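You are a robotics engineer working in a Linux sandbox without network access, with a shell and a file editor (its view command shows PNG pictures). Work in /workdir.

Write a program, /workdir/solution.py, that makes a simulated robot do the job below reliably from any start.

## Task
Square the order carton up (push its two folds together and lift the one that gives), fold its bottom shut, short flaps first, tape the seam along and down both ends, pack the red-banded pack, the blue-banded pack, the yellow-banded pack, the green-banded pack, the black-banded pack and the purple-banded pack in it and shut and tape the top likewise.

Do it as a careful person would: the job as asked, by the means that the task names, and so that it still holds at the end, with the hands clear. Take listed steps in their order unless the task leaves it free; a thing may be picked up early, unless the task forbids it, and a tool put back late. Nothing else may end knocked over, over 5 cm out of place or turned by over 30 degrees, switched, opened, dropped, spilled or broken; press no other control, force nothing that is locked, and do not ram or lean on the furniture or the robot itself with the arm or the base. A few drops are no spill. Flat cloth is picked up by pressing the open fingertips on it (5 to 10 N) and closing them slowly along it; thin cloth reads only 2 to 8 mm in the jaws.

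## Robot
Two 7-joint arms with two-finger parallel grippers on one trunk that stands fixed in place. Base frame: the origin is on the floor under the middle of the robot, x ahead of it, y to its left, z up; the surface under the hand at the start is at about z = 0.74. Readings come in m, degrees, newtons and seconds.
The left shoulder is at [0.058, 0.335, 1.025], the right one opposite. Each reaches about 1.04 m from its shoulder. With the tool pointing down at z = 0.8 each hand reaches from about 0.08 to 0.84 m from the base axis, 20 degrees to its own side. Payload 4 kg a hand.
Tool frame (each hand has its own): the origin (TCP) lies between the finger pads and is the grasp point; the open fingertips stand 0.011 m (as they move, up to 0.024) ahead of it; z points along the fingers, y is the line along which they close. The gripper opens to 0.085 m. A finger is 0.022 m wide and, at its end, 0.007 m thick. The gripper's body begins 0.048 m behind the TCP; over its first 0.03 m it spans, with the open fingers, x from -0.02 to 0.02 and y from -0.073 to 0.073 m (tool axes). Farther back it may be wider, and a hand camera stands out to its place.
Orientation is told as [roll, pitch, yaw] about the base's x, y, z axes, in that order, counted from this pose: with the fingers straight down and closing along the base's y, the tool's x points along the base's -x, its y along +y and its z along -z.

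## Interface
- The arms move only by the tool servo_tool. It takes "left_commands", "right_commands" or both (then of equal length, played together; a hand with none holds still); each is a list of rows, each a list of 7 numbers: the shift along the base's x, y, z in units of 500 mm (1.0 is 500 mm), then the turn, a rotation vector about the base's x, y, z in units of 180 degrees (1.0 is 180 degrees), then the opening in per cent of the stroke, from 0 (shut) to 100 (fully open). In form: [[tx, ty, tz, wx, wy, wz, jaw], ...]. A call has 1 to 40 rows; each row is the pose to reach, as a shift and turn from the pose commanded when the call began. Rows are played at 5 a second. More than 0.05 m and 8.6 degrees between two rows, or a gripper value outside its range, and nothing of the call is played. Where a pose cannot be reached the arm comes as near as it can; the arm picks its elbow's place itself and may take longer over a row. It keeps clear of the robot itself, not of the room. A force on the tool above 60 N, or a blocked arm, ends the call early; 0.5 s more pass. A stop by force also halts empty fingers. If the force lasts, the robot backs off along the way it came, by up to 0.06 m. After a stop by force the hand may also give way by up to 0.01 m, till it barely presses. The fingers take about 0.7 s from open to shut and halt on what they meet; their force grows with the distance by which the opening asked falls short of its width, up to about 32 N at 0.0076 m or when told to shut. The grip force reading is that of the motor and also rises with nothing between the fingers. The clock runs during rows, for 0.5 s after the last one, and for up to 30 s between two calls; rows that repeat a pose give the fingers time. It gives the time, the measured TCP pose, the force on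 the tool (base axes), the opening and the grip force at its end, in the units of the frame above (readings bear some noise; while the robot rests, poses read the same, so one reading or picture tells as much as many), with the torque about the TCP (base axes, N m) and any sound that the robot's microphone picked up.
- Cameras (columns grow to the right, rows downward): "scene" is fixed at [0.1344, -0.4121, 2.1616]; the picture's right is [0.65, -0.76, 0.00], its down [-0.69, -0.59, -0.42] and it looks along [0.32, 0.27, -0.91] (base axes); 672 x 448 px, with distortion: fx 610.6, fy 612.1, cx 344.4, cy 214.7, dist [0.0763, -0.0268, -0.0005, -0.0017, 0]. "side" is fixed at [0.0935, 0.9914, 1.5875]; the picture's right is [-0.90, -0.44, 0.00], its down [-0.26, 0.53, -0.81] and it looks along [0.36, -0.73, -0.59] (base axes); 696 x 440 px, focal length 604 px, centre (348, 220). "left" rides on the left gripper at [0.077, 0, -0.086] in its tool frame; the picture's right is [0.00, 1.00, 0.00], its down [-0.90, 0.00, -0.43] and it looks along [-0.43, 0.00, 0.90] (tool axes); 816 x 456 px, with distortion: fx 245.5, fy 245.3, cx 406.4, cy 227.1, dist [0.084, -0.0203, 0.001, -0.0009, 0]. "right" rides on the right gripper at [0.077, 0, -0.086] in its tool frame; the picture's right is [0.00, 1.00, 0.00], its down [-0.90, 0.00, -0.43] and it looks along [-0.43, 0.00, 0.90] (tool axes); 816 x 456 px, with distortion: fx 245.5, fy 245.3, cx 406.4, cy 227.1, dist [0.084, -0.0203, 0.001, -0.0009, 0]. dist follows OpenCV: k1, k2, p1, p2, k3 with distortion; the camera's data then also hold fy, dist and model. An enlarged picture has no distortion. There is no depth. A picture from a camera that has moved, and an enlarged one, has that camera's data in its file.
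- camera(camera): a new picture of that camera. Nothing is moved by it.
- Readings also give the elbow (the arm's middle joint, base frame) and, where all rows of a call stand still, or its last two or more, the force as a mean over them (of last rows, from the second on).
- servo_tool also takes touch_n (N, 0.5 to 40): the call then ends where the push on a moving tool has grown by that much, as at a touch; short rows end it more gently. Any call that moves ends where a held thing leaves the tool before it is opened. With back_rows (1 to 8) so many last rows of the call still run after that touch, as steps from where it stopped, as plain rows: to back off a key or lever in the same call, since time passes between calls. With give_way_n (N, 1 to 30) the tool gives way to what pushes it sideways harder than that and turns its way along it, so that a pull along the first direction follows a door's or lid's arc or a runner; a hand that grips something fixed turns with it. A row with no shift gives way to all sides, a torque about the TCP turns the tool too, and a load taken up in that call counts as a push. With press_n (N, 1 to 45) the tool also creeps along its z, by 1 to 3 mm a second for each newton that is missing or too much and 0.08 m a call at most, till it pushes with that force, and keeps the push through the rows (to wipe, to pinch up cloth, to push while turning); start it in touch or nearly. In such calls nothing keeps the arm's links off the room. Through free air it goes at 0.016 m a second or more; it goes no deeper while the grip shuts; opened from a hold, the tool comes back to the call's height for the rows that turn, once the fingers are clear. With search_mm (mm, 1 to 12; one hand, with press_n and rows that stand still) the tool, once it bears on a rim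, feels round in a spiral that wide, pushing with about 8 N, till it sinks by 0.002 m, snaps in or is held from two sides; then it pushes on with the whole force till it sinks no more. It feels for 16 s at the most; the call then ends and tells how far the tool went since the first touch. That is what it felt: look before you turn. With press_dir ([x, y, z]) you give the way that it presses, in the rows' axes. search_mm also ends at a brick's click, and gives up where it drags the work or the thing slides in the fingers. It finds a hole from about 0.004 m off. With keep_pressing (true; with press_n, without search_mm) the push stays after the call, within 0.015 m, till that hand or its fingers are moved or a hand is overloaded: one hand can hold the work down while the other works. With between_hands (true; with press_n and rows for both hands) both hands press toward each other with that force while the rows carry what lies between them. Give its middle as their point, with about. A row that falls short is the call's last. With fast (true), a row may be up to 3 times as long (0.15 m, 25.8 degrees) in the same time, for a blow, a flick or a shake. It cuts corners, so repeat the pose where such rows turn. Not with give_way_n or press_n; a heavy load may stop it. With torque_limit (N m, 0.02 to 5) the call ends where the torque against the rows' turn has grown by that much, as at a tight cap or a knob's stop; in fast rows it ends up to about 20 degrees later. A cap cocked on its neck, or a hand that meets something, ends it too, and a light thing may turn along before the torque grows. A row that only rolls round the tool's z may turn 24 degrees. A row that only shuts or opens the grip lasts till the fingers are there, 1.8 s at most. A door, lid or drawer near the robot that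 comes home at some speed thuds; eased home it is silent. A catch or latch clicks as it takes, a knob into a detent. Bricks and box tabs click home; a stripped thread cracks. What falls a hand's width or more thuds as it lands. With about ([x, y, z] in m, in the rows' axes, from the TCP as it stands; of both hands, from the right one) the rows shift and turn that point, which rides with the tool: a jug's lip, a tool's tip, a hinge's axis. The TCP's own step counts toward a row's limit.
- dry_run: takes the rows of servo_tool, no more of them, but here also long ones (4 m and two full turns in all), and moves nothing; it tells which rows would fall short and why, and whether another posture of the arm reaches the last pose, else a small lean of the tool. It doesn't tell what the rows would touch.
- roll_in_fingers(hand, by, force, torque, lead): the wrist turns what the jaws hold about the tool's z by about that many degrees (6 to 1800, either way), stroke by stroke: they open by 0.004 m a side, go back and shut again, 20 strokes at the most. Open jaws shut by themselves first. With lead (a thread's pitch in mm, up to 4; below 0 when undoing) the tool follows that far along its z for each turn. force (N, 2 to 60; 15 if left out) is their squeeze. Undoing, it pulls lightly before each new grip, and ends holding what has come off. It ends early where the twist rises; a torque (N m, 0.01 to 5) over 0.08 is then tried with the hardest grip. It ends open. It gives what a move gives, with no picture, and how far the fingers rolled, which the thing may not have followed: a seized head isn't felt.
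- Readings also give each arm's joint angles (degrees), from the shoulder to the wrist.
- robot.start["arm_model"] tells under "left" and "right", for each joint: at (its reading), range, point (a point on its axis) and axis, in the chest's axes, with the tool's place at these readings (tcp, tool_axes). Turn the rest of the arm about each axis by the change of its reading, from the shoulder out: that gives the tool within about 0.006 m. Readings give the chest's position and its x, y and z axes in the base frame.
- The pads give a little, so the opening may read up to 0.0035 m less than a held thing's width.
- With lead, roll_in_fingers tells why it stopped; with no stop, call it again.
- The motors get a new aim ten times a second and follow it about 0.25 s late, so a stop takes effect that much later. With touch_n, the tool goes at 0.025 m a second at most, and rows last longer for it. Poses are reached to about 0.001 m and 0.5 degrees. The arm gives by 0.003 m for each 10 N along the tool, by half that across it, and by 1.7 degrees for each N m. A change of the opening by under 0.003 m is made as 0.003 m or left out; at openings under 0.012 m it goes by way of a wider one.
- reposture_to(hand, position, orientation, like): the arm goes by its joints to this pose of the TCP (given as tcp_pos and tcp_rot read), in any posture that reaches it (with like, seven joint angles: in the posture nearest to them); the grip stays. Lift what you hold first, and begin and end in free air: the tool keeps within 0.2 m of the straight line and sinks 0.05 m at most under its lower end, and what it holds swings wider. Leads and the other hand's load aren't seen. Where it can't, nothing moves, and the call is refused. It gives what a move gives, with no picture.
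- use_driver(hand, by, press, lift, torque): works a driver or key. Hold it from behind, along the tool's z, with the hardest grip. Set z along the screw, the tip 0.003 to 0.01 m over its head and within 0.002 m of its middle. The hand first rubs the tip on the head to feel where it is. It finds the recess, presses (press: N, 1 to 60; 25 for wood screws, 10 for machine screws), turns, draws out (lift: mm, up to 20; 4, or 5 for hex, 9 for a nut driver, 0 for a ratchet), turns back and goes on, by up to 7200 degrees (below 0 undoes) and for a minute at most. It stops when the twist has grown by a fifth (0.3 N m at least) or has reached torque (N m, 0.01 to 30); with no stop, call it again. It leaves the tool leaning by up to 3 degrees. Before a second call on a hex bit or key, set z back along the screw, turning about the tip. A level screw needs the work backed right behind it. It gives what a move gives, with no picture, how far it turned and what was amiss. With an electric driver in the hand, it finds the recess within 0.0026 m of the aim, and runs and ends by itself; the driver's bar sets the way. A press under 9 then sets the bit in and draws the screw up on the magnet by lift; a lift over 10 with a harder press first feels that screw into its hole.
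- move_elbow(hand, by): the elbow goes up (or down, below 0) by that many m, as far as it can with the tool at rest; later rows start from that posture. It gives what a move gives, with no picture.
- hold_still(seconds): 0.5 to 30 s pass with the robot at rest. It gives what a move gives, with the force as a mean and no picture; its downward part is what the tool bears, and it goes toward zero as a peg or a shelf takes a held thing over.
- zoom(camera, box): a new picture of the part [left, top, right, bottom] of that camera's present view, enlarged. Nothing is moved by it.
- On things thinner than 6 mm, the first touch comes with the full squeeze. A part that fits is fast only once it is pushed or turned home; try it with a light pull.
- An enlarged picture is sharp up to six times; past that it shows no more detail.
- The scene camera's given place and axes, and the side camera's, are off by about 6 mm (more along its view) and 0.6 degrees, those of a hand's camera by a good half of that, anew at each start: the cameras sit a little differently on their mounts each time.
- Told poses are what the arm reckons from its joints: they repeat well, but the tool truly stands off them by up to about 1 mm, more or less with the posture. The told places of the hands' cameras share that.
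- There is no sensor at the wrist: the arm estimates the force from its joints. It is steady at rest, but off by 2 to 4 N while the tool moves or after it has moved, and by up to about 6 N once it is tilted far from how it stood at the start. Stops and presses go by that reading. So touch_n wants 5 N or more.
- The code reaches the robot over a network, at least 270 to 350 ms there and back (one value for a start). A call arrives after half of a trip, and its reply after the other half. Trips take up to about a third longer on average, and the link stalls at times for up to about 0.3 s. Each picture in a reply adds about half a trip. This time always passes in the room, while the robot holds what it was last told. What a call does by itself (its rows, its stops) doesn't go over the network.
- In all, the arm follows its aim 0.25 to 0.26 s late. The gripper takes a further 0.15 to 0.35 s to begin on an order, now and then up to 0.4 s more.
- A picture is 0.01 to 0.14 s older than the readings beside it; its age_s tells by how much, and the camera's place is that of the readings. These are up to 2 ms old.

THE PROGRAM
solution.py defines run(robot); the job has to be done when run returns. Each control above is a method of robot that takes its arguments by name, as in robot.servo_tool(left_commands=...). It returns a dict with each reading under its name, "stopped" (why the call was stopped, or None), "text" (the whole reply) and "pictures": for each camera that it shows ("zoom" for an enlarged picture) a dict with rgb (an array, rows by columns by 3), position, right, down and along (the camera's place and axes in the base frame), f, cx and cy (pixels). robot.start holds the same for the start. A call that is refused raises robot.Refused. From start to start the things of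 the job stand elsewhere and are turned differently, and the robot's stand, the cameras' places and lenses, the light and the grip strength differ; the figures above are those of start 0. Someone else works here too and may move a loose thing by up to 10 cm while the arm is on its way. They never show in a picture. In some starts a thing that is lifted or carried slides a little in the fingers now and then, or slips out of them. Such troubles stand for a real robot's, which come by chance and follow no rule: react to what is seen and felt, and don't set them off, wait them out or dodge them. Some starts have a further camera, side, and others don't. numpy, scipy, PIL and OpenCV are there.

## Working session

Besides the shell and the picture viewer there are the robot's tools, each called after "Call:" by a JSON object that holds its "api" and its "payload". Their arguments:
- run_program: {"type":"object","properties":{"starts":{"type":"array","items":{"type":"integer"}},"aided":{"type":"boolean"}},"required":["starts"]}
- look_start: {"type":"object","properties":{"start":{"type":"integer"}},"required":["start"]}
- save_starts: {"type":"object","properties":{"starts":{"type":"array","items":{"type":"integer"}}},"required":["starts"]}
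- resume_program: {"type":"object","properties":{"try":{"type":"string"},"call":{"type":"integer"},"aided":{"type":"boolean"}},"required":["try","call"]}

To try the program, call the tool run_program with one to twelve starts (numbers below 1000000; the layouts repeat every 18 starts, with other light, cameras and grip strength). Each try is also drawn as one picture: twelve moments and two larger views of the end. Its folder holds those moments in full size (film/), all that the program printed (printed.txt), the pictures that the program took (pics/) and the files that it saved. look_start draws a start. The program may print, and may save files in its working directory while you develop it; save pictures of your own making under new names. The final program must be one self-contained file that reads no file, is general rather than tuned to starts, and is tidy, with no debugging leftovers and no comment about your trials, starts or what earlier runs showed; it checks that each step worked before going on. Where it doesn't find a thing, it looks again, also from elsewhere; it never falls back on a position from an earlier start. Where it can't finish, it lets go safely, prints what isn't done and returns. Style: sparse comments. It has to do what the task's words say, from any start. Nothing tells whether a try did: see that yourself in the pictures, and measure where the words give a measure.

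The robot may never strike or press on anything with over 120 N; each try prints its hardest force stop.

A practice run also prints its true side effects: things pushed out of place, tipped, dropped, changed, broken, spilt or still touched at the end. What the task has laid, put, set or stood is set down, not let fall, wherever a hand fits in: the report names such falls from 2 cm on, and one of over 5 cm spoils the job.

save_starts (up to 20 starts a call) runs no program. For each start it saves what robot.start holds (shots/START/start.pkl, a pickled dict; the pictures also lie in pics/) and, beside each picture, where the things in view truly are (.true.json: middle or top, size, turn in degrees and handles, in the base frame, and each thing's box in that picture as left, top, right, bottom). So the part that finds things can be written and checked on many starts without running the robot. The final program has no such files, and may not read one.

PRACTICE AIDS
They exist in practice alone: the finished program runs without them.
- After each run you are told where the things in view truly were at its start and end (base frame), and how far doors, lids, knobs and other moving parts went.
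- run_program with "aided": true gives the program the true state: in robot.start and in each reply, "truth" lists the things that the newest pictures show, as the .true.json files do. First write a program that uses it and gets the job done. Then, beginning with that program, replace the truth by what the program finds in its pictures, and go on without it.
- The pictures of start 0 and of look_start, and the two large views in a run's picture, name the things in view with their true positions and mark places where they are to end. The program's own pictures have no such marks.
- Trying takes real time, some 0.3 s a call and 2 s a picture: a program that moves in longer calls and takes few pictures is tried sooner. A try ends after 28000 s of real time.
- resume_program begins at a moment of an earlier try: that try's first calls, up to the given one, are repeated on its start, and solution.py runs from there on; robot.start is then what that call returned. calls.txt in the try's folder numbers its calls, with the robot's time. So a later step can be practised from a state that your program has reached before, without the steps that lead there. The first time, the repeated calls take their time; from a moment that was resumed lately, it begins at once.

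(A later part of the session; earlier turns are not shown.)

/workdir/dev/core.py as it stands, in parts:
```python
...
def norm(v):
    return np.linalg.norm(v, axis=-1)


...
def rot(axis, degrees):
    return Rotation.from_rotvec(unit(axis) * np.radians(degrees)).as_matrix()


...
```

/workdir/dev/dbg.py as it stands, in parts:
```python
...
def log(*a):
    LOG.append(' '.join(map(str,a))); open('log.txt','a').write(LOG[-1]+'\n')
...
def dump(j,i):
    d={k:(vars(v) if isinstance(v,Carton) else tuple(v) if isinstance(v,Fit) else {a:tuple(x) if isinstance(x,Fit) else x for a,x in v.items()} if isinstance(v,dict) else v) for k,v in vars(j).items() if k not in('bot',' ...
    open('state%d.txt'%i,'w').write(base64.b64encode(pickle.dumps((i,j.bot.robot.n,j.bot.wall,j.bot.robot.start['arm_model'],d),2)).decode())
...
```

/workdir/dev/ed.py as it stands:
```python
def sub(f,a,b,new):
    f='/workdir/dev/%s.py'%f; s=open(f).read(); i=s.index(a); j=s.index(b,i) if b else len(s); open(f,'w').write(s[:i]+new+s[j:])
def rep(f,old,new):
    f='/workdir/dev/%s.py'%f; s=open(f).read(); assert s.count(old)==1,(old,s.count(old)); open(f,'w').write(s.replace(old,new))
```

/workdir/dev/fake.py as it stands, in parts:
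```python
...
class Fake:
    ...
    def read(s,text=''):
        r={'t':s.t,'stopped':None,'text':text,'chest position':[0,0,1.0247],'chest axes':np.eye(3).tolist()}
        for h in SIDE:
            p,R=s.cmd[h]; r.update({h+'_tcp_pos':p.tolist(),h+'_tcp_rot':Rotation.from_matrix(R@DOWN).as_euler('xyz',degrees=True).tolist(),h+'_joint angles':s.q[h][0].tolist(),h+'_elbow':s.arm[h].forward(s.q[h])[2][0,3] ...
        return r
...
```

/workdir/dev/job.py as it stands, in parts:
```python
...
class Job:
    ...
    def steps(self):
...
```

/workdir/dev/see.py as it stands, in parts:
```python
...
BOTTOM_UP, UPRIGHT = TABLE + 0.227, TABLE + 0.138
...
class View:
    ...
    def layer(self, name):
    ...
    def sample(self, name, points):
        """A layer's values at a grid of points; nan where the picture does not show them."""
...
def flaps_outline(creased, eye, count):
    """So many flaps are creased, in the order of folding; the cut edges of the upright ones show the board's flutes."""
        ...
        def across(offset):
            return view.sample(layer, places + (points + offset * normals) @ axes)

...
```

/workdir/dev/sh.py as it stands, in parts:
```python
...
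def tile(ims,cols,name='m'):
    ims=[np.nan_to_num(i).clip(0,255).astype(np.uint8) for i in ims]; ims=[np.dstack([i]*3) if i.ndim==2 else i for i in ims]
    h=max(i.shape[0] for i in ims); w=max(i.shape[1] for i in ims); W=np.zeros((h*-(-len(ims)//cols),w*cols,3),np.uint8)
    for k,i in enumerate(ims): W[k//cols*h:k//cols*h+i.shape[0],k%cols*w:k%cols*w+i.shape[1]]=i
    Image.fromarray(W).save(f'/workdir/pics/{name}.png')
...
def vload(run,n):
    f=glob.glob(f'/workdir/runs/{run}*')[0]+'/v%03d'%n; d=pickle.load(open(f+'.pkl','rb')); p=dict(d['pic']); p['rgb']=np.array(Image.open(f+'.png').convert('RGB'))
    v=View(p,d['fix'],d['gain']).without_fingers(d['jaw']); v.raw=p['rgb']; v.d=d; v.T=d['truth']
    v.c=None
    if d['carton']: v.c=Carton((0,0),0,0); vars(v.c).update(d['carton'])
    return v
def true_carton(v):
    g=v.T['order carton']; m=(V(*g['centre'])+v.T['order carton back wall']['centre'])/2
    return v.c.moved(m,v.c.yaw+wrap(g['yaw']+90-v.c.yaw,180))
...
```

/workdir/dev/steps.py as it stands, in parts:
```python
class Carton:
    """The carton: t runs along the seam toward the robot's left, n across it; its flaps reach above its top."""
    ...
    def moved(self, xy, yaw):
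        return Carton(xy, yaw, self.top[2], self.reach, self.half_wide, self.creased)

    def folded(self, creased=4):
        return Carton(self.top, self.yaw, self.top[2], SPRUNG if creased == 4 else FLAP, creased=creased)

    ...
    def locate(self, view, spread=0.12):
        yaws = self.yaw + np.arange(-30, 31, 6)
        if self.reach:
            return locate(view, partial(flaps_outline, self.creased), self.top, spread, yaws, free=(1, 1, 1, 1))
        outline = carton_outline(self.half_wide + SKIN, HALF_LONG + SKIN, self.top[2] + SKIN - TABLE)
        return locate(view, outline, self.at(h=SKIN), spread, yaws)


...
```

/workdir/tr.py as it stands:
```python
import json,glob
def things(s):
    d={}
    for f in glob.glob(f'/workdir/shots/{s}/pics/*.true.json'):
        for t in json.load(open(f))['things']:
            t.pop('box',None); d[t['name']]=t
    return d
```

```bash
cd /workdir && for r in runs/066_*; do echo -n "$r: "; grep -A1 "^squeeze" $r/log.txt | grep -v "^--" | awk '/^squeeze/{printf "%s ", $2} /moved/{printf "(%s) ", $NF}'; echo; done; sed -n 80,96p runs/066_start142/log.txt | cut -c1-420; echo ....; sed -n 158,172p runs/066_start145/log.txt | cut -c1-200; echo ....; sed -n 128,152p runs/066_start152/log.txt | cut -c1-200; echo ...; sed -n 54,72p runs/066_start157/log.txt | cut -c1-200
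```

```text
runs/066_start142: 7.1 (91) 9.7 (89) 9.1 (88) 
runs/066_start144: 7.9 (90) 8.8 (89) 10.9 (88) 
runs/066_start145: 8.3 (94) 7.1 (89) 9.4 (87) 
runs/066_start148: 9.5 (89) 9.8 (88) 7.5 (90) 
runs/066_start149: 8.9 (92) 8.4 (89) 7.8 (88) 
runs/066_start150: 8.1 (90) 8.9 (89) 8.0 (90) 
runs/066_start151: 7.7 (91) 7.9 (88) 7.5 (90) 
runs/066_start152: 7.7 (91) 8.1 (88) 11.1 (89) 
runs/066_start154: 6.2 (91) 10.1 (89) 9.1 (88) 
runs/066_start157: 7.6 (90) 8.9 (88) 9.1 (89) 
runs/066_start158: 8.7 (42) 8.7 (91) 8.6 (89) 7.9 (90) 
runs/066_start161: 7.1 (91) 8.5 (89) 8.3 (90) 
  elbow left 0.062 [-30  74 -34  66 -53  83  38]
  elbow right 0.023 [ 25  41 -47  42  38 100 -54]
  elbow right 0.023 [ 25  41 -47  42  38 100 -54]
  elbow right 0.023 [ 25  41 -47  42  38 100 -54]
  elbow right 0.023 [ 25  41 -47  42  38 100 -54]
  elbow right 0.023 [ 25  41 -47  42  38 100 -54]
  elbow right 0.023 [ 25  41 -47  42  38 100 -54]
  elbow right 0.023 [ 25  41 -47  42  38 100 -54]
TROUBLE the right arm finds no clear way at quarter_turn:959: path 32 | {'wall': (-102, 23), 'mast': (-27, 24)} of 24 then -102 | {'wall': (-46, 58), 'mast': (-73, 72), 'B': (9, 49), 'slack': (-131, 72, [-40, tip_on_end:1303 turn:1290 quarter_turn:959 reach:1712
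at #169  | l [644 178 954] F[ 0.6 -0.9  1.2] w51 | r [ 528   32 1129] F[ 0.3 -1.2  1.8] w85
   see #177 locate [0.593 0.031] 51/0.0 (72) err [ 0.1 -2. ] 0.7
  elbow right 0.022 [ 34  37 -19  41  19  96 -45]
  elbow right 0.022 [-26  60 -28 115 -79  68  78]
squeeze 9.7 #186  | l [626 156 914] F[5.1 7.2 0.5] w51 | r [498 -41 914] F[ -4.  -10.5  -1.2] w52
    moved #187 order ca [0.622, -0.064, 0.864] 126.0 89
turned #187  | l [656 141 917] F[ 1.3  5.1 -1.1] w51 | r [635 -91 917] F[ 1.  -6.4 -1.5] w52
  elbow left -0.058 [-27  63 -52  60  -7  72 -86]
....
   see #286 packed [ 0.577 -0.027] -123/0.0 (99)
   see #288 l:purple [ 0.624 -0.461] 1/0.0 (83) err [-0.7 -0.9] 0.9
   see #290 c:purple [ 0.623 -0.46 ] -1/0.0 (70) err [-2.  -0.2] -0.8
   held #294 purpl [14. -0.  1.] 90
   held #297 purpl [13.  0. 17.] 90
slide [-0.002  0.     0.016] 0.60 #297 
TROUBLE the pack has shifted in the fingers pack:1575 stow:1528 require:36
at #298  | l [ 420  340 1060] F[1.  1.5 0.4] w85 | r [ 546   50 1035] F[-1.3  0.  -0.8] w50
    moved #304 purple-b [0.625, -0.461, 0.768] 91.0 90
  #305 servo stopped in row 4 (right hand): the force on the tool changed by as much as was asked
  swing left [-56  21 -74  94  20  80 -20] off 3
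   see #312 locate [0.545 0.064] 61/2.2 (84) err [ 0.1 -1.4] 0.2
   see #312 packed [0.545 0.064] 0/0.0 (0)
   see #312 packed [0.439 0.052] -128/0.0 (77)
   see #312 packed [ 0.577 -0.026] -123/0.0 (99)
....
    moved #236 green-ba [0.686, 0.268, 0.79] 167.0 90
    moved #237 green-ba [0.685, 0.268, 0.765] 167.0 90
   see #241 l:green [0.687 0.27 ] -104/0.0 (94) err [0.9 2.4] 179.2
   see #243 c:green [0.687 0.271] -104/0.0 (87) err [1.3 3.4] 179.3
   held #247 green [16.  1.  1.] 90
   held #250 green [15. -1.  6.] 90
slide [0.001 0.    0.004] 0.72 #250 
    moved #252 green-ba [0.544, 0.054, 0.875] -34.0 91
    moved #253 green-ba [0.544, 0.054, 0.825] -34.0 91
down #253  | l [537  41 830] F[ 1.9 -1.  -3.8] w49
    moved #256 green-ba [0.512, 0.075, 0.772] -33.0 90
   see #259 locate [0.583 0.026] 56/1.3 (72) err [ 1.9 -0.4] 0.7
   see #259 packed [0.484 0.018] -127/0.0 (21)
TROUBLE the green pack is not in the carton pack:1576 require:36
at #260  | l [ 523   26 1133] F[ 0.4 -3.3 -0.3] w85 | r [ 420 -340 1060] F[1.1 3.  0.7] w85
  elbow left -0.03 [ 15  36 -55  48  39 100 -53]
   see #269 locate [0.581 0.027] 55/0.9 (75) err [-0.4  0.9] 0.4
   see #269 packed [0.54  0.033] -28/0.0 (44)
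== 13 pack the black-banded pack #269 t832
   see #269 packed [0.54  0.033] -28/0.0 (44)
rolled -0.131 #273  | l [601  -3 840] F[-0.1 -3.  -1.5] w0
  elbow right 0.03 [-55  18 -70  94  18  79 -17]
   see #278 l:black [ 0.517 -0.531] 19/0.0 (91) err [-0.3  1.1] 0.4
  elbow right 0.025 [-51  46 -45  93  37  57  14]
   see #282 c:black [ 0.516 -0.531] 19/0.0 (55) err [-1.3  0.6] -0.1
...
  C  #107 [0.589, 0.035, 0.961] -41.0 90 bbf=90 btf=2 fbf=90 ftf=1 lbf=90 lw=88 rbf=90
  swing right [-12  30 -38 133 128  37  43] off 0
   see #110 c:gun [ 0.498 -0.242] -0/0.0 (63) err [-11.2   0.6] -0.3
    moved #114 red tape [0.622, -0.228, 0.769] 1.0 0
  #114 servo heard: thud stopped in row 10 (right hand): the held thing left the tool
TROUBLE the right hand lost its load tape:1463 take_gun:1405 move:266 check_loads:306
at #116 thud | l [527  87 987] F[-1.3 -1.   6.9] w78 | r [ 568 -230  925] F[0.5 0.3 1.2] w0
  elbow right -0.019 [-46  18 -80 111  63  40 112]
   see #125 locate [0.594 0.03 ] 48/-2.3 (64) err [ 3.2 -3.3] -0.5
   see #125 locate [0.589 0.034] 48/0.0 (60) err [-1.6  0.5] -0.8
  elbow right 0.018 [ -9  66 -52  19   2 106  23]
   see #133 l:gun [ 0.527 -0.249] 2/0.0 (75) err [-2.3 -0.6] 0.7
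astride #137  | l [530  86 984] F[-0.2  2.8 25.2] w80 | r [ 513 -242  921] F[-0.6  0.4 -0.6] w85
   see #138 hold_shut [0.59  0.033] 49/0.0 (82) err [-0.8  0.4] -0.4
  C  #138 [0.589, 0.034, 0.961] -41.0 90 bbf=90 btf=2 fbf=90 ftf=1 lbf=90 lw=88 rbf=90
  elbow right -0.018 [-18  34 -43 130 127  37  50]
   see #142 c:gun [ 0.518 -0.249] 2/0.0 (61) err [-10.9  -1.1] 1.1
   gun [ 33.   1. -28.] 90
   see #149 roller [0.008 0.   ] -0/0.0 (97)
```

```bash
cd /workdir && cat dev/see.py
```

```text
# Carton: half spans to the walls' mid-planes, wall height, flap length, half the board.
HALF_LONG, HALF_WIDE, WALL, FLAP, SKIN = 0.1118, 0.0916, 0.136, 0.092, 0.0018
SHORT_DROP, SPRUNG = 0.004, 0.07
BOTTOM_UP, UPRIGHT = TABLE + 0.227, TABLE + 0.138
HALF_TUBE, HALF_FLAT, HALF_TALL = WALL / 2 + FLAP, 0.2, 0.1144

# Pack, along its axis from its middle toward the film's tail.
PACKS = ("red", "blue", "yellow", "green", "black", "purple")
PACK_RADIUS, PACK_HALF, BAND = 0.0255, 0.0845, (-0.0485, -0.016)

# Tape gun, in its own axes from the handle's middle: x toward the nose, z up as it lies.
ROLL, ROLLER, ROLLER_RADIUS, HUB_RADIUS = V(0.132, 0.026, 0), V(0.2355, -0.0325, 0), 0.012, 0.037
GUN_HEIGHT, GUN_GRIP = 0.029, V(0.045, 0, 0.002)

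EYE = V(0.077, 0, -0.086)
FINGER_OUTLINE = V((0.31, 0.1), (0.53, 0.1), (0.85, 0.42), (1.2, 0.44), (1.7, 1), (0, 1), (0, 0.66), (0.47, 0.66), (0.31, 0.32))
# Hue, its tolerance and the least saturation.
HUES = {"red": (2, 16, 0.3), "blue": (218, 22, 0.3), "yellow": (53, 14, 0.3), "green": (136, 35, 0.15),
        "purple": (272, 25, 0.2), "orange": (30, 16, 0.48)}
CONTRAST = {"tone": 2, "pale": 3, "tan": 3}

Fit = namedtuple("Fit", "place yaw skew score")


def ramp(values, zero, one):
    return np.clip((values - zero) / (one - zero), 0, 1)


class View:
    """A picture with its camera, which fix shifts and turns a little in its own axes."""

    def __init__(self, picture, fix=np.zeros(6), gain=1 / 255):
        self.K = V((picture["f"], 0, picture["cx"]), (0, picture.get("fy", picture["f"]), picture["cy"]), (0, 0, 1))
        self.dist = V(*picture.get("dist", [0] * 5))
        self.told = V(*picture["position"]), V(*(picture[k] for k in ("right", "down", "along"))).T
        self.correct(fix)
        self.rgb = cv2.GaussianBlur((picture["rgb"] * gain).astype(np.float32), (0, 0), 0.7)
        self.hidden = np.zeros(self.rgb.shape[:2], np.uint8)
        self.maps = {}

    def correct(self, fix):
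        place, axes = self.told
        self.place, self.axes = place + axes @ fix[:3], axes @ Rotation.from_rotvec(fix[3:]).as_matrix()

    def within(self, origin, axes):
        """The same view, reckoned in another frame."""
        view = copy(self)
        view.place, view.axes = (self.place - origin) @ axes, axes.T @ self.axes
        return view

    def without_fingers(self, jaw=100):
        for side in (1, -1):
            for shut in np.linspace(0, 1 - jaw / 100, 4):
                outline = (FINGER_OUTLINE - shut * V(0.4, 0.05)) * (side, 1)
                cv2.fillPoly(self.hidden, [np.int32(outline * self.K[0, 0] + self.K[:2, 2])], 1)
        return self

    def project(self, points):
        d = (points - self.place) @ self.axes
        x, y = np.moveaxis(np.clip(d[..., :2] / np.maximum(d[..., 2:], 1e-6), -1.8, 1.8), -1, 0)
        k1, k2, p1, p2, k3 = self.dist
        r2 = np.minimum(x * x + y * y, 3.6)
        gain = 1 + r2 * (k1 + r2 * (k2 + r2 * k3)) + 2 * p1 * y + 2 * p2 * x
        return np.stack([x * gain + p2 * r2, y * gain + p1 * r2], -1) * self.K.diagonal()[:2] + self.K[:2, 2]

    def rays(self, pixels):
        """Directions in the camera's axes."""
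        flat = cv2.undistortPointsIter(np.array(pixels, float).reshape(-1, 1, 2), self.K, self.dist, None, None,
                                       (cv2.TERM_CRITERIA_COUNT, 30, 0))[:, 0]
        return unit(np.c_[flat, np.ones(len(flat))])

    def layer(self, name):
        hue, saturation, value = cv2.split(cv2.cvtColor(self.rgb, cv2.COLOR_RGB2HSV))
        if name in HUES:
            middle, tolerance, least = HUES[name]
            return (ramp(abs(wrap(hue - middle)), tolerance, tolerance - 8) * ramp(saturation, least, least + 0.2)
                    * ramp(value, 0.08, 0.16))
        if name == "white":
            return ramp(saturation, 0.22, 0.12) * ramp(value, 0.26, 0.4)
        if name == "black":
            return ramp(saturation, 0.26, 0.16) * ramp(value, 0.38, 0.28)
        red, green, blue = cv2.split(np.log(self.rgb + 0.03))
        if name == "flutes":
            return np.tanh(10 * cv2.GaussianBlur(np.sqrt(abs(cv2.cornerMinEigenVal(green, 3))), (0, 0), 1))
        return {"warmth": red - blue, "light": green, "pale": blue, "tan": 2 * red - blue,
                "tone": np.dstack([green, 2 * (red - blue)]), "rgb": self.rgb.copy()}[name]

    def sample(self, name, points):
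        """A layer's values at a grid of points; nan where the picture does not show them."""
        if name not in self.maps:
            self.maps[name] = self.layer(name)
            self.maps[name][self.hidden > 0] = np.nan
        pixels = np.nan_to_num(self.project(points), nan=-9).astype(np.float32)
        return cv2.remap(self.maps[name], pixels, None, cv2.INTER_LINEAR, borderValue=[np.nan] * 3)


def grid(middle, u, v, half, step):
    a, b = (np.arange(-round(h / step), round(h / step) + 1) * step for h in half)
    return middle + a[:, None, None] * u + b[:, None] * v


def box_outline(eye, low, high, count):
    """Points on the outline of a box that is seen from above, and their outward normals."""
    points, normals = [], []
    for axis in (0, 1):
        for sign, corner in ((-1, low), (1, high)):
            p = np.tile(np.linspace(low, high, count + 2)[1:-1], (len(eye), 1, 1))
            p[..., axis] = corner[axis]
            p[..., 2] = np.where(sign * (eye[:, axis] - corner[axis]) > 0, low[2], high[2])[:, None]
            points.append(p)
            normals += [sign * np.eye(3)[axis]] * count
    return np.concatenate(points, 1), np.array(normals)


def carton_outline(half_x, half_y, height):
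    """The edges of a box that face the eye; its origin is the middle of its top."""
    half = V(half_x, half_y, height / 2)
    faces = [(a, b) for a in (X, -X, Y, -Y) for b in (Z, -Z)] + [(a, b) for a in (X, -X) for b in (Y, -Y)]

    def outline(eye, count):
        points, normals = [], []
        for a, b in faces:
            middle, along = (a + b - Z) * half, np.cross(a, b)
            facing = np.maximum((eye - middle) @ a, (eye - middle) @ b) > 0.03
            if facing.any():
                points.append(np.where(facing, 1, np.nan)[:, None, None]
                              * (middle + np.linspace(-0.9, 0.9, 2 * count)[:, None] * along * half))
                normals.append(np.repeat(unit(np.cross(eye - middle, along))[:, None], 2 * count, 1))
        return [("tone", np.concatenate(points, 1), np.concatenate(normals, 1))]
    return outline


def flat_outline(eye, count):
    out, steps = np.repeat(V(X, -X, Y, -Y), 2 * count, 0), np.tile(np.linspace(-0.9, 0.9, 2 * count), 4)[:, None]
    return [(layer, (out + steps * np.cross(out, Z)) * V(HALF_TUBE, HALF_FLAT, 0), out) for layer in ("tone", "tan")]


def flaps_outline(creased, eye, count):
    """So many flaps are creased, in the order of folding; the cut edges of the upright ones show the board's flutes."""
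    steps = np.linspace(-0.85, 0.85, 2 * count)[:, None]
    end = steps * HALF_WIDE * X - SHORT_DROP * Z
    if creased == 4:
        end = np.sign(steps) * (HALF_WIDE - 0.06 * abs(steps)) * X + 0.05 * abs(steps) * Z
    hinges = [(end + HALF_LONG * out, out) for out in (Y, -Y)]
    hinges += [(steps * HALF_LONG * Y + HALF_WIDE * out, out) for out in (-X, X)]
    return [("tone", hinge + SKIN * out, out) if i < creased else ("flutes", hinge + FLAP * Z, out)
            for i, (hinge, out) in enumerate(hinges)]


def lid_outline(eye, count):
    steps = np.linspace(-0.9, 0.9, 2 * count)[:, None]
    return ([("tone", 0.091 * side + steps * HALF_LONG * Y, X) for side in (X, -X)]
            + [("tone", np.vstack([end * Y + steps * 0.045 * X for end in (-0.107, 0.1125)]), Y)])


def roller_outline(eye, count):
    """The tape on the gun's roller: x from the grip toward the nose, y along the roller, z the way that it rolls."""
    steps, axle = np.linspace(-1, 1, count)[:, None], (ROLLER - GUN_GRIP) * X
    out = unit(np.cross(Y, eye - axle))[:, None]
    web = axle + ROLLER_RADIUS * Z - 0.011 * (1 + steps) * V(1, 0, 0.146)
    return ([("orange", np.vstack([web + 0.024 * Y, web - 0.024 * Y]), np.repeat([Y, -Y], count, 0)),
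             ("orange", axle + ROLLER_RADIUS * out + 0.02 * steps * Y, out)])


def gun_outline(eye, count):
    s, c = sincos(np.arange(4 * count)[:, None] * 90 / count)
    out = c * X + s * Y
    hub = ROLL + GUN_HEIGHT * Z + HUB_RADIUS * out
    return [("red", hub, out), ("orange", hub, -out),
            ("red", *box_outline(eye, V(-0.059, -0.0105, -0.016), V(0.063, 0.0105, 0.018), count))]


def band_outline(colour, eye, count):
    up, (s, c) = unit(eye * V(0, 1, 1))[:, None], sincos(np.linspace(-45, 45, count)[:, None])
    arc = PACK_RADIUS * (c * up + s * np.cross(up, X))
    edges = [(colour, arc + BAND[0] * X, -X), (colour, arc + BAND[1] * X, X)]
    return edges + ([("pale", points, -out) for _, points, out in edges] if colour == "black" else edges)


def pack_outline(colour, eye, count):
    side, steps = unit(np.cross(eye, X))[:, None], np.linspace(-1, 1, count)[:, None]
    ribs = np.where(steps < 0, -0.056 + 0.024 * steps, -0.01 + 0.028 * steps), PACK_RADIUS
    cup = 0.045 + 0.015 * steps, 0.0205 - 0.002 * steps
    return band_outline(colour, eye, count) + [("pale", x * X + radius * out, out)
                                               for x, radius in (ribs, cup) for out in (side, -side)]


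def leaflet_outline(eye, count):
    steps = np.linspace(-1, 1, 3 * count)[:, None]
    slope = (1.1 + steps) * V(0.03, 0, 0.06)
    return [("white", 0.19 * steps * Y, -X), ("white", slope + 0.208 * Y, Y), ("white", slope - 0.208 * Y, -Y)]


def agreement(view, outline, poses, z, gap):
    """How sharply the picture changes across each part of the outline, 0 to 1, for poses (x, y, yaw, skew)."""
    (s, c), (s2, c2) = sincos(poses[:, 2:3] + poses[:, 3:]), sincos(poses[:, 2:3])
    axes = np.stack([c * X + s * Y, c2 * Y - s2 * X, 0 * c + Z], 1)
    places = np.c_[poses[:, :2], np.full(len(poses), z)][:, None]
    scores = []
    for layer, points, normals in outline(((view.place - places) * axes).sum(2), 4 if gap > 0.006 else 16):
        def across(offset):
            return view.sample(layer, places + (points + offset * normals) @ axes)

        if layer == "flutes":
            line = np.max([across(f * gap) * (1 - 0.6 * abs(f)) for f in (-0.8, -0.4, 0, 0.4, 0.8)], 0)
            change = line - np.minimum(across(-0.015), across(0.015))
        else:
            change = across(-gap) - across(gap)
            if layer in CONTRAST:
                change = np.tanh(CONTRAST[layer] * (norm(change) if layer == "tone" else change))
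        expected = np.isfinite(points[..., 0]).sum(-1)
        scores.append(np.nansum(change, 1) / np.maximum(np.isfinite(change).sum(1), 0.5 * expected + 0.5))
    return np.array(scores)


def locate(view, outline, near, spread, yaws, seed=None, free=(1, 1, 1, 0)):
    """The pose of a thing within the spread of a place; a seed (colour, point of the thing) narrows the search."""
    places = grid(near, X, Y, np.broadcast_to(spread, 2), 0.01)
    anchor = 0 * X
    if seed:
        anchor = seed[1]
        places = places[view.sample(seed[0], places + anchor * Z) > 0.6]
    poses = np.vstack([np.c_[(p - rot(Z, yaw) @ anchor)[:, :2], np.tile((yaw, 0), (len(p), 1))]
                       for yaw in yaws for p in [places.reshape(-1, 3)]])
    if not len(poses):
        return Fit(near, 0, 0, 0)
    scores = np.concatenate([agreement(view, outline, part, near[2], 0.01).mean(0)
                             for part in np.array_split(poses, len(poses) // 4000 + 1)])
    moves = np.unique((np.indices((3,) * 4).reshape(4, -1).T - 1) * V(1, 1, 500, 500) * free, axis=0)
    fits = []
    for _ in range(3):
        pose = poses[scores.argmax()]
        scores[(norm(poses[:, :2] - pose[:2]) < 0.015) & (abs(wrap(poses[:, 2] - pose[2])) < 20)] = -1
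        for gap in np.repeat((0.008, 0.005, 0.003, 0.002), 4):
            near_by = np.vstack([pose + gap * f * moves for f in (0.5, 0.12)])
            pose = near_by[agreement(view, outline, near_by, near[2], gap).mean(0).argmax()]
        parts = agreement(view, outline, pose[None], near[2], 0.004)
        fits.append(Fit(V(*pose[:2], near[2]), *pose[2:], (parts.mean() + parts.min()) / 2))
    return best_of(fits)


def best_of(fits):
    return max(fits, key=lambda fit: fit.score)


def same_pose(a, b, shift=0.015, turn=10):
    return norm((a.place - b.place)[:2]) < shift and abs(wrap(a.yaw - b.yaw)) < turn


def agreed(fits):
    """The fit that the others bear out best."""
    return max(fits, key=lambda a: a.score + sum(b.score ** 3 for b in fits if same_pose(a, b)))


# Things that lie on the table: outline, height of its origin, yaws to try and seed.
LOOSE = {"flat carton": (flat_outline, 0.01, range(-48, 49, 3), None),
         "tape gun": (gun_outline, GUN_HEIGHT, range(-180, 180, 5), ("red", ROLL + GUN_HEIGHT * Z)),
         **{k + " pack": (partial(pack_outline, k), PACK_RADIUS, range(-180, 180, 12), (k, V(np.mean(BAND), 0, 0.02)))
            for k in PACKS}}


def locate_loose(name, view, near, spread):
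    outline, height, yaws, seed = LOOSE[name]
    return locate(view, outline, V(*near[:2], TABLE + height), spread, yaws, seed)


def table_side(view):
    """The y of the wooden table's right edge, where a wall stands."""
    points = grid(V(0.61, -0.62, TABLE), Y, X, (0.22, 0.11), 0.005)
    warm = np.nan_to_num(view.sample("warmth", points)) > 0.1
    return points[(warm.mean(1) > 0.3).argmax(), 0, 1]


def table_front(views):
    points = grid(V(0.38, 0.05, TABLE), X, Y, (0.18, 0.55), 0.005)
    drops = [v.sample("tan", points + 0.008 * X) - v.sample("tan", points - 0.008 * X) for v in views]
    return points[np.median(np.nan_to_num(np.fmin.reduce(drops)), 1).argmax(), 0, 0]


def white_gain(picture):
    rgb = picture["rgb"].reshape(-1, 3)
    return 0.75 / np.median(rgb[rgb.min(1) >= np.percentile(rgb.min(1), 98.5)], 0)


def mount_errors(views):
    """How each hand's camera sits on its mount: the fixes that make the rays to matched spots meet."""
    table, sift, found = grid(V(0.62, 0, TABLE + 0.01), X, Y, (0.36, 0.7), 0.0014), cv2.SIFT_create(1500, 3, 0.02), []
    for hand, view in views:
        picture = view.sample("rgb", table).mean(2)
        spots, looks = sift.detectAndCompute(np.uint8(np.nan_to_num(picture).clip(0, 1) * 255),
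                                             cv2.erode(np.uint8(np.isfinite(picture)), np.ones((15, 15))))
        places = table[0, 0] + 0.0014 * np.array([(*s.pt[::-1], 0) for s in spots])
        found.append((places, looks, view.rays(view.project(places))))
    pairs = []
    for i, j in zip(*np.triu_indices(len(views), 1)):
        matches = cv2.BFMatcher().knnMatch(found[i][1], found[j][1], 2)
        a, b = np.array([(m.queryIdx, m.trainIdx) for m, n in matches if m.distance < 0.7 * n.distance], int).reshape(-1, 2).T
        close = norm(found[i][0][a] - found[j][0][b]) < 0.03
        pairs.append((views[i][1], views[j][1], found[i][2][a[close]], found[j][2][b[close]]))

    def misses(fixes):
        for hand, view in views:
            view.correct(fixes[:6] if hand == "left" else fixes[6:])
        errors = [fixes / 0.02]
        for one, other, a, b in pairs:
            a, b, base = a @ one.axes.T, b @ other.axes.T, unit(other.place - one.place)
            errors.append(245 * (np.cross(a, b) @ base) / np.hypot(norm(np.cross(a, base)), norm(np.cross(b, base))))
        return np.concatenate(errors)

    fixes = np.zeros(12)
    for scale in (3, 0.3):
        fixes = least_squares(misses, fixes, loss="cauchy", f_scale=scale, x_scale=0.003).x
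    misses(fixes)
    return {"left": fixes[:6], "right": fixes[6:]}
```

```bash
cd /workdir && cat dev/sh.py; ls runs/066_start150 | head -30 | tr '\n' ' '; for r in runs/066_*; do echo -n "$r: "; grep " locate " $r/log.txt | sed 's/.*(\([0-9]*\)).*/\1/' | tr '\n' ' '; echo; done
```

```text
for f in ('core','see','steps'): exec(compile(open(f'/workdir/dev/{f}.py').read(),f'/workdir/dev/{f}.py','exec'))
import pickle,sys,json,glob
sys.path.insert(0,'/workdir')
from tr import things
from PIL import Image
np.set_printoptions(precision=3,suppress=True,linewidth=200)
def shot(s): return pickle.load(open(f'/workdir/shots/{s}/start.pkl','rb'))
def tile(ims,cols,name='m'):
    ims=[np.nan_to_num(i).clip(0,255).astype(np.uint8) for i in ims]; ims=[np.dstack([i]*3) if i.ndim==2 else i for i in ims]
    h=max(i.shape[0] for i in ims); w=max(i.shape[1] for i in ims); W=np.zeros((h*-(-len(ims)//cols),w*cols,3),np.uint8)
    for k,i in enumerate(ims): W[k//cols*h:k//cols*h+i.shape[0],k%cols*w:k%cols*w+i.shape[1]]=i
    Image.fromarray(W).save(f'/workdir/pics/{name}.png')
def loadpic(f):
    d=json.load(open(f[:-4]+'.json')); d['rgb']=np.array(Image.open(f).convert('RGB')); return d
def vload(run,n):
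    f=glob.glob(f'/workdir/runs/{run}*')[0]+'/v%03d'%n; d=pickle.load(open(f+'.pkl','rb')); p=dict(d['pic']); p['rgb']=np.array(Image.open(f+'.png').convert('RGB'))
    v=View(p,d['fix'],d['gain']).without_fingers(d['jaw']); v.raw=p['rgb']; v.d=d; v.T=d['truth']
    v.c=None
    if d['carton']: v.c=Carton((0,0),0,0); vars(v.c).update(d['carton'])
    return v
def true_carton(v):
    g=v.T['order carton']; m=(V(*g['centre'])+v.T['order carton back wall']['centre'])/2
    return v.c.moved(m,v.c.yaw+wrap(g['yaw']+90-v.c.yaw,180))
def draw(im,v,P,col,r=1):
    for u in v.project(np.asarray(P).reshape(-1,3)):
        if np.isfinite(u).all(): cv2.circle(im,tuple(int(round(x)) for x in u),r,col,-1)
    return im
calls.txt film film.png joints.json log.txt pics printed.txt solution.py state1.txt state2.txt state3.txt state4.txt state5.txt state6.txt state7.txt state8.txt t190.json t190.png t198.json t198.png t206.json t206.png t214.json t214.png t222.json t222.png v001.pkl v001.png v002.pkl v002.png runs/066_start142: 77 76 76 77 77 59 73 72 69 71 40 62 42 63 76 75 75 75 75 47 47 75 48 
runs/066_start144: 80 78 81 82 81 68 74 75 74 81 81 82 83 82 81 83 73 74 82 61 
runs/066_start145: 79 79 76 76 76 60 73 73 72 70 69 75 74 75 75 75 83 84 83 75 52 
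runs/066_start148: 74 78 83 84 84 62 74 71 71 80 80 79 79 79 79 79 65 65 79 60 
runs/066_start149: 83 83 71 71 74 51 74 80 76 65 66 66 66 66 67 66 85 85 66 60 
runs/066_start150: 76 74 48 47 50 58 75 69 69 33 30 55 34 30 55 
runs/066_start151: 81 83 76 76 79 59 82 80 79 76 77 77 76 77 77 78 80 81 76 57 
runs/066_start152: 76 75 70 71 72 69 77 79 79 67 64 72 74 74 73 72 75 74 75 72 60 
runs/066_start154: 74 74 85 85 84 58 79 72 71 78 80 84 84 84 84 86 64 64 85 52 
runs/066_start157: 81 76 80 80 81 59 64 60 68 71 71 77 78 76 76 76 77 76 73 74 76 48 
runs/066_start158: 75 75 8 14 14 81 42 28 61 43 26 62 48 51 58 72 68 67 49 44 39 67 
runs/066_start161: 70 73 71 71 76 63 75 67 69 69 69 69 71 70 72 71 81 80 71 52 
```

```bash
cd /workdir
cat > /tmp/a.py <<'E'
exec(open('/workdir/dev/sh.py').read())
ims=[]
for run,n in (('066_start150',181),('066_start150',187),('066_start158',96),('066_start144',0)):
    if n==0: continue
    v=vload(run,n)
    ims+= [v.raw[:, 130:690], (v.layer('flutes')*255)[:,130:690]]
tile(ims,2)
E
python3 /tmp/a.py
```

```text
(no output)
```

View /workdir/pics/m.png

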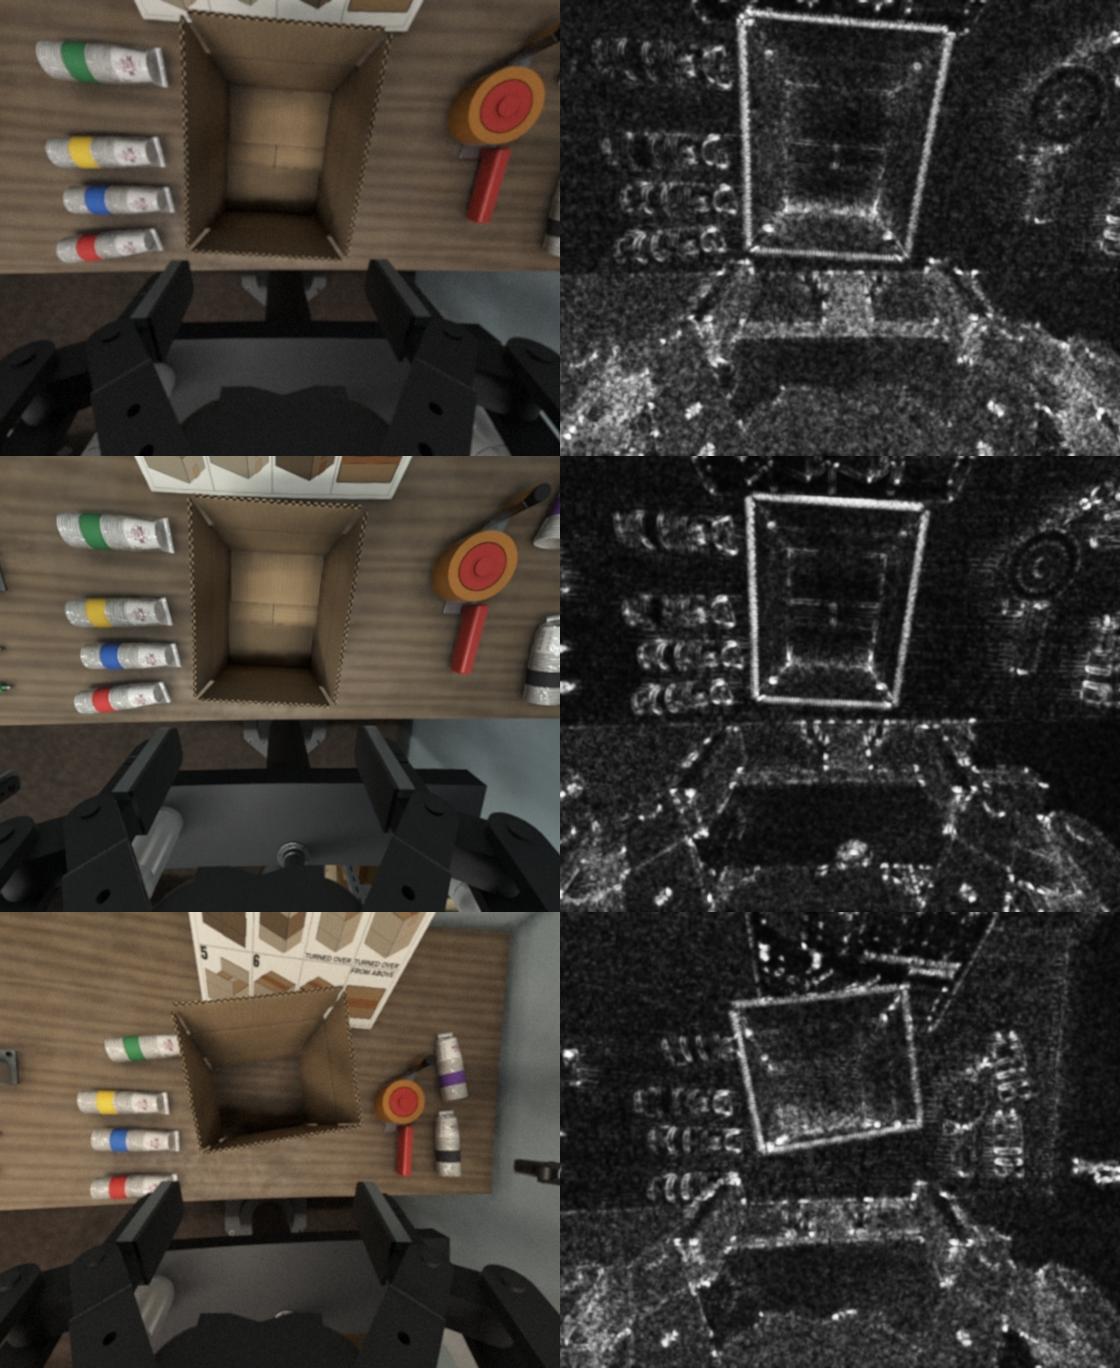

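```bash
cd /workdir && cat > dev/bc.py <<'E'
exec(open('/workdir/dev/sh.py').read())
import re,os
from multiprocessing import Pool
def cases(pat):
    out=[]
    for r in sorted(glob.glob('/workdir/runs/'+pat)):
        if not os.path.exists(r+'/log.txt'): continue
        step=None; seen=set()
        for l in open(r+'/log.txt'):
            if l.startswith('== '): step=int(l.split()[1])
            m=re.match(r'\s+see #(\d+) locate .*\((\d+)\)',l)
            if m and step in (2,4,6,7,8,14,16) and os.path.exists(r+'/v%03d.pkl'%int(m[1])):
                out.append((os.path.basename(r),int(m[1]),step,int(m[2])))
    return out
def one(a):
    v=vload(a[0],a[1]); c=v.c
    if c is None: return None
    hyp={}
    if c.reach:
        hyp['true']=c
        for k in (0,2,3,4):
            if k!=c.creased: hyp['k%d'%k]=c.folded(k)
        if c.creased==0: hyp['other']=Carton(c.top,c.yaw,BOTTOM_UP+UPRIGHT-c.top[2])
    else:
        hyp['bu']=Carton(c.top,c.yaw,BOTTOM_UP); hyp['up']=Carton(c.top,c.yaw,UPRIGHT)
    res={}
    for k,h in hyp.items():
        f=h.locate(v); res[k]=round(float(f.score),2)
        if k=='true':
            try: t=true_carton(v); res['err']=round(1000*float(norm((f.place-t.top)[:2])),1)
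            except Exception: pass
    return a,(c.creased if c.reach else -1),res
if __name__=='__main__':
    C=sum([cases(p) for p in sys.argv[2:]],[])
    print(len(C))
    with Pool(2) as p: R=[r for r in p.map(one,C) if r]
    pickle.dump(R,open('/tmp/bc_%s.pkl'%sys.argv[1],'wb'))
    for cr in (0,4,-1):
        S=[r for r in R if r[1]==cr]
        for k in sorted({k for r in S for k in r[2]}):
            v=np.array([r[2][k] for r in S if k in r[2]]); print(cr,k,len(v),np.percentile(v,(0,3,10,50,90,97,100)))
E
cat > /tmp/a.py <<'E'
exec(open('/workdir/dev/sh.py').read())
import time
for run,n in (('066_start150',181),('066_start150',183),('066_start150',187),('066_start158',96),('066_start158',94),('066_start142',0),('066_start154',0)):
    if n==0:
        import re
        L=[re.match(r'\s+see #(\d+) locate .*\((\d+)\)',l) for l in open(glob.glob('/workdir/runs/'+run+'*')[0]+'/log.txt')]; L=[m for m in L if m]; n=int(L[10][1])
    v=vload(run,n); c=true_carton(v)
    t=time.time(); f=v.c.locate(v); t=time.time()-t
    c=v.c.moved(f.place,f.yaw)
    s=''
    for l,P,out in flaps_outline(0,None,16):
        R=rot(Z,c.yaw)
        def ac(o): return np.arctanh(np.clip(v.sample('flutes',(c.top+(P+o*out)@R.T)[None]),0,.999))
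        line=np.max([ac(o) for o in (-.003,-.0015,0,.0015,.003)],0)
        s+=' | %.2f %.2f %.2f'%(np.nanmedian(ac(-.015)),np.nanmedian(line),np.nanmedian(ac(.015)))
    print(run,n,'%.2f'%f.score,s,'%.1fs'%t)
E
python3 /tmp/a.py
```

```text
066_start150 181 0.35  | 0.17 0.71 0.16 | 0.09 0.90 0.12 | 0.13 0.70 0.10 | 0.17 0.91 0.15 0.4s
066_start150 183 0.31  | 0.20 0.46 0.10 | 0.11 0.77 0.06 | 0.12 0.46 0.10 | 0.17 0.63 0.13 0.4s
066_start150 187 0.55  | 0.11 0.80 0.07 | 0.08 1.33 0.04 | 0.08 0.76 0.07 | 0.11 1.02 0.11 0.4s
066_start158 96 0.29  | 0.18 0.82 0.12 | 0.12 0.46 0.12 | 0.43 0.78 0.09 | 0.09 0.59 0.07 0.4s
066_start158 94 0.42  | 0.16 0.88 0.13 | 0.14 0.92 0.10 | 0.20 0.90 0.10 | 0.10 1.13 0.11 0.4s
066_start142 205 0.41  | 0.16 0.64 0.21 | 0.11 1.61 0.11 | 0.13 1.54 0.10 | 0.17 1.65 0.14 0.4s
066_start154 164 0.81  | 0.15 1.87 0.23 | 0.08 3.16 0.08 | 0.10 2.14 0.08 | 0.12 2.16 0.09 0.4s
```

```bash
cd /workdir && time python3 dev/bc.py base '066*' '063_start121'
```

```text
156
0 err 99 [  0.1     0.394   0.6     1.8    83.9   122.668 129.6  ]
0 k2 99 [0.19  0.2   0.22  0.54  0.66  0.701 0.71 ]
0 k3 99 [0.22  0.25  0.29  0.4   0.45  0.471 0.49 ]
0 k4 99 [0.32  0.35  0.42  0.51  0.6   0.631 0.69 ]
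0 other 99 [0.09  0.11  0.12  0.2   0.24  0.271 0.32 ]
0 true 99 [0.08  0.099 0.13  0.65  0.812 0.841 0.85 ]
-1 bu 57 [0.05  0.067 0.08  0.1   0.134 0.16  0.17 ]
-1 up 57 [0.07  0.084 0.09  0.12  0.18  0.19  0.2  ]
real	1m48.570s
user	3m33.218s
sys	0m0.329s
```

```bash
cd /workdir && python3 - <<'E'
import sys; sys.path.insert(0,'dev')
from ed import *
rep('dev/bc.py',"    hyp={}\n","    if a[2] in (4,16): c=v.c=c.folded()\n    hyp={}\n")
rep('dev/bc.py',"import re,os\n","import re,os\nif os.environ.get('P'): exec(open(os.environ['P']).read())\n")
E
cat > /tmp/p1.py <<'E'
_src=open('/workdir/dev/see.py').read()
_src=_src.replace("np.tanh(10 * cv2.GaussianBlur(np.sqrt(abs(cv2.cornerMinEigenVal(green, 3))), (0, 0), 1))","0.015 + cv2.GaussianBlur(np.sqrt(abs(cv2.cornerMinEigenVal(green, 3))), (0, 0), 1)")
_src=_src.replace("change = line - np.minimum(across(-0.015), across(0.015))","change = 1 - np.minimum(across(-0.015), across(0.015)) / line")
exec(_src); exec(open('/workdir/dev/steps.py').read())
E
time python3 dev/bc.py base '066*' '063_start121'; P=/tmp/p1.py python3 dev/bc.py p1 '066*' '063_start121'
```

```text
156
0 err 99 [  0.1     0.394   0.6     1.8    83.9   122.668 129.6  ]
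0 k2 99 [0.19  0.2   0.22  0.54  0.66  0.701 0.71 ]
0 k3 99 [0.22  0.25  0.29  0.4   0.45  0.471 0.49 ]
0 k4 99 [0.32  0.35  0.42  0.51  0.6   0.631 0.69 ]
0 other 99 [0.09  0.11  0.12  0.2   0.24  0.271 0.32 ]
0 true 99 [0.08  0.099 0.13  0.65  0.812 0.841 0.85 ]
-1 bu 57 [0.05  0.067 0.08  0.1   0.134 0.16  0.17 ]
-1 up 57 [0.07  0.084 0.09  0.12  0.18  0.19  0.2  ]
156
0 err 99 [  0.1     0.394   0.6     1.8    83.9   122.668 129.6  ]
0 k2 99 [0.19  0.2   0.22  0.54  0.66  0.701 0.71 ]
0 k3 99 [0.22  0.25  0.29  0.4   0.45  0.471 0.49 ]
0 k4 99 [0.32  0.35  0.42  0.51  0.6   0.631 0.69 ]
0 other 99 [0.09  0.11  0.12  0.2   0.24  0.271 0.32 ]
0 true 99 [0.08  0.099 0.13  0.65  0.812 0.841 0.85 ]
-1 bu 57 [0.05  0.067 0.08  0.1   0.134 0.16  0.17 ]
-1 up 57 [0.07  0.084 0.09  0.12  0.18  0.19  0.2  ]Traceback (most recent call last):
  File "<stdin>", line 3, in <module>
  File "/workdir/dev/ed.py", line 4, in rep
    f='/workdir/dev/%s.py'%f; s=open(f).read(); assert s.count(old)==1,(old,s.count(old)); open(f,'w').write(s.replace(old,new))
                                ~~~~^^^
FileNotFoundError: [Errno 2] No such file or directory: '/workdir/dev/dev/bc.py.py'

real	1m54.638s
user	3m41.255s
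sys	0m0.680s
```

```bash
cd /workdir && python3 - <<'E' &&
import sys; sys.path.insert(0,'dev')
from ed import *
rep('bc',"    hyp={}\n","    if a[2] in (4,16): c=v.c=c.folded()\n    hyp={}\n")
rep('bc',"import re,os\n","import re,os\nif os.environ.get('P'): exec(open(os.environ['P']).read())\n")
E
python3 dev/bc.py base '066*' '063_start121' && P=/tmp/p1.py python3 dev/bc.py p1 '066*' '063_start121'
```

```text
156
0 err 77 [  0.1     0.328   0.5     1.6     2.74   27.408 125.3  ]
0 k2 77 [0.19  0.318 0.396 0.58  0.67  0.707 0.71 ]
0 k3 77 [0.25  0.308 0.35  0.42  0.45  0.474 0.49 ]
0 k4 77 [0.32  0.35  0.408 0.49  0.57  0.58  0.64 ]
0 other 77 [0.11  0.13  0.15  0.2   0.244 0.277 0.32 ]
0 true 77 [0.09  0.189 0.346 0.69  0.82  0.847 0.85 ]
4 err 22 [0.8   0.926 1.02  3.5   4.96  6.969 9.3  ]
4 k0 22 [0.08  0.086 0.101 0.135 0.17  0.18  0.18 ]
4 k2 22 [0.2   0.2   0.2   0.23  0.269 0.274 0.28 ]
4 k3 22 [0.22  0.233 0.251 0.325 0.426 0.445 0.47 ]
4 true 22 [0.49 0.49 0.52 0.59 0.63 0.69 0.69]
-1 bu 57 [0.05  0.067 0.08  0.1   0.134 0.16  0.17 ]
-1 up 57 [0.07  0.084 0.09  0.12  0.18  0.19  0.2  ]
156
0 err 77 [  0.1     0.228   0.5     1.5     2.7    56.268 122.5  ]
0 k2 77 [0.26  0.378 0.44  0.62  0.72  0.757 0.79 ]
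0 k3 77 [0.29  0.343 0.38  0.42  0.46  0.48  0.51 ]
0 k4 77 [0.32  0.35  0.408 0.49  0.57  0.58  0.64 ]
0 other 77 [0.2   0.203 0.226 0.28  0.354 0.37  0.49 ]
0 true 77 [0.21  0.306 0.566 0.8   0.86  0.877 0.88 ]
4 err 22 [0.8   0.926 1.02  3.5   4.96  6.969 9.3  ]
4 k0 22 [0.17  0.176 0.201 0.235 0.25  0.267 0.28 ]
4 k2 22 [0.26  0.266 0.27  0.3   0.339 0.354 0.36 ]
4 k3 22 [0.26  0.285 0.31  0.36  0.458 0.505 0.53 ]
4 true 22 [0.49 0.49 0.52 0.59 0.63 0.69 0.69]
-1 bu 57 [0.13 0.13 0.14 0.19 0.25 0.27 0.27]
-1 up 57 [0.19  0.19  0.21  0.28  0.344 0.37  0.38 ]
```

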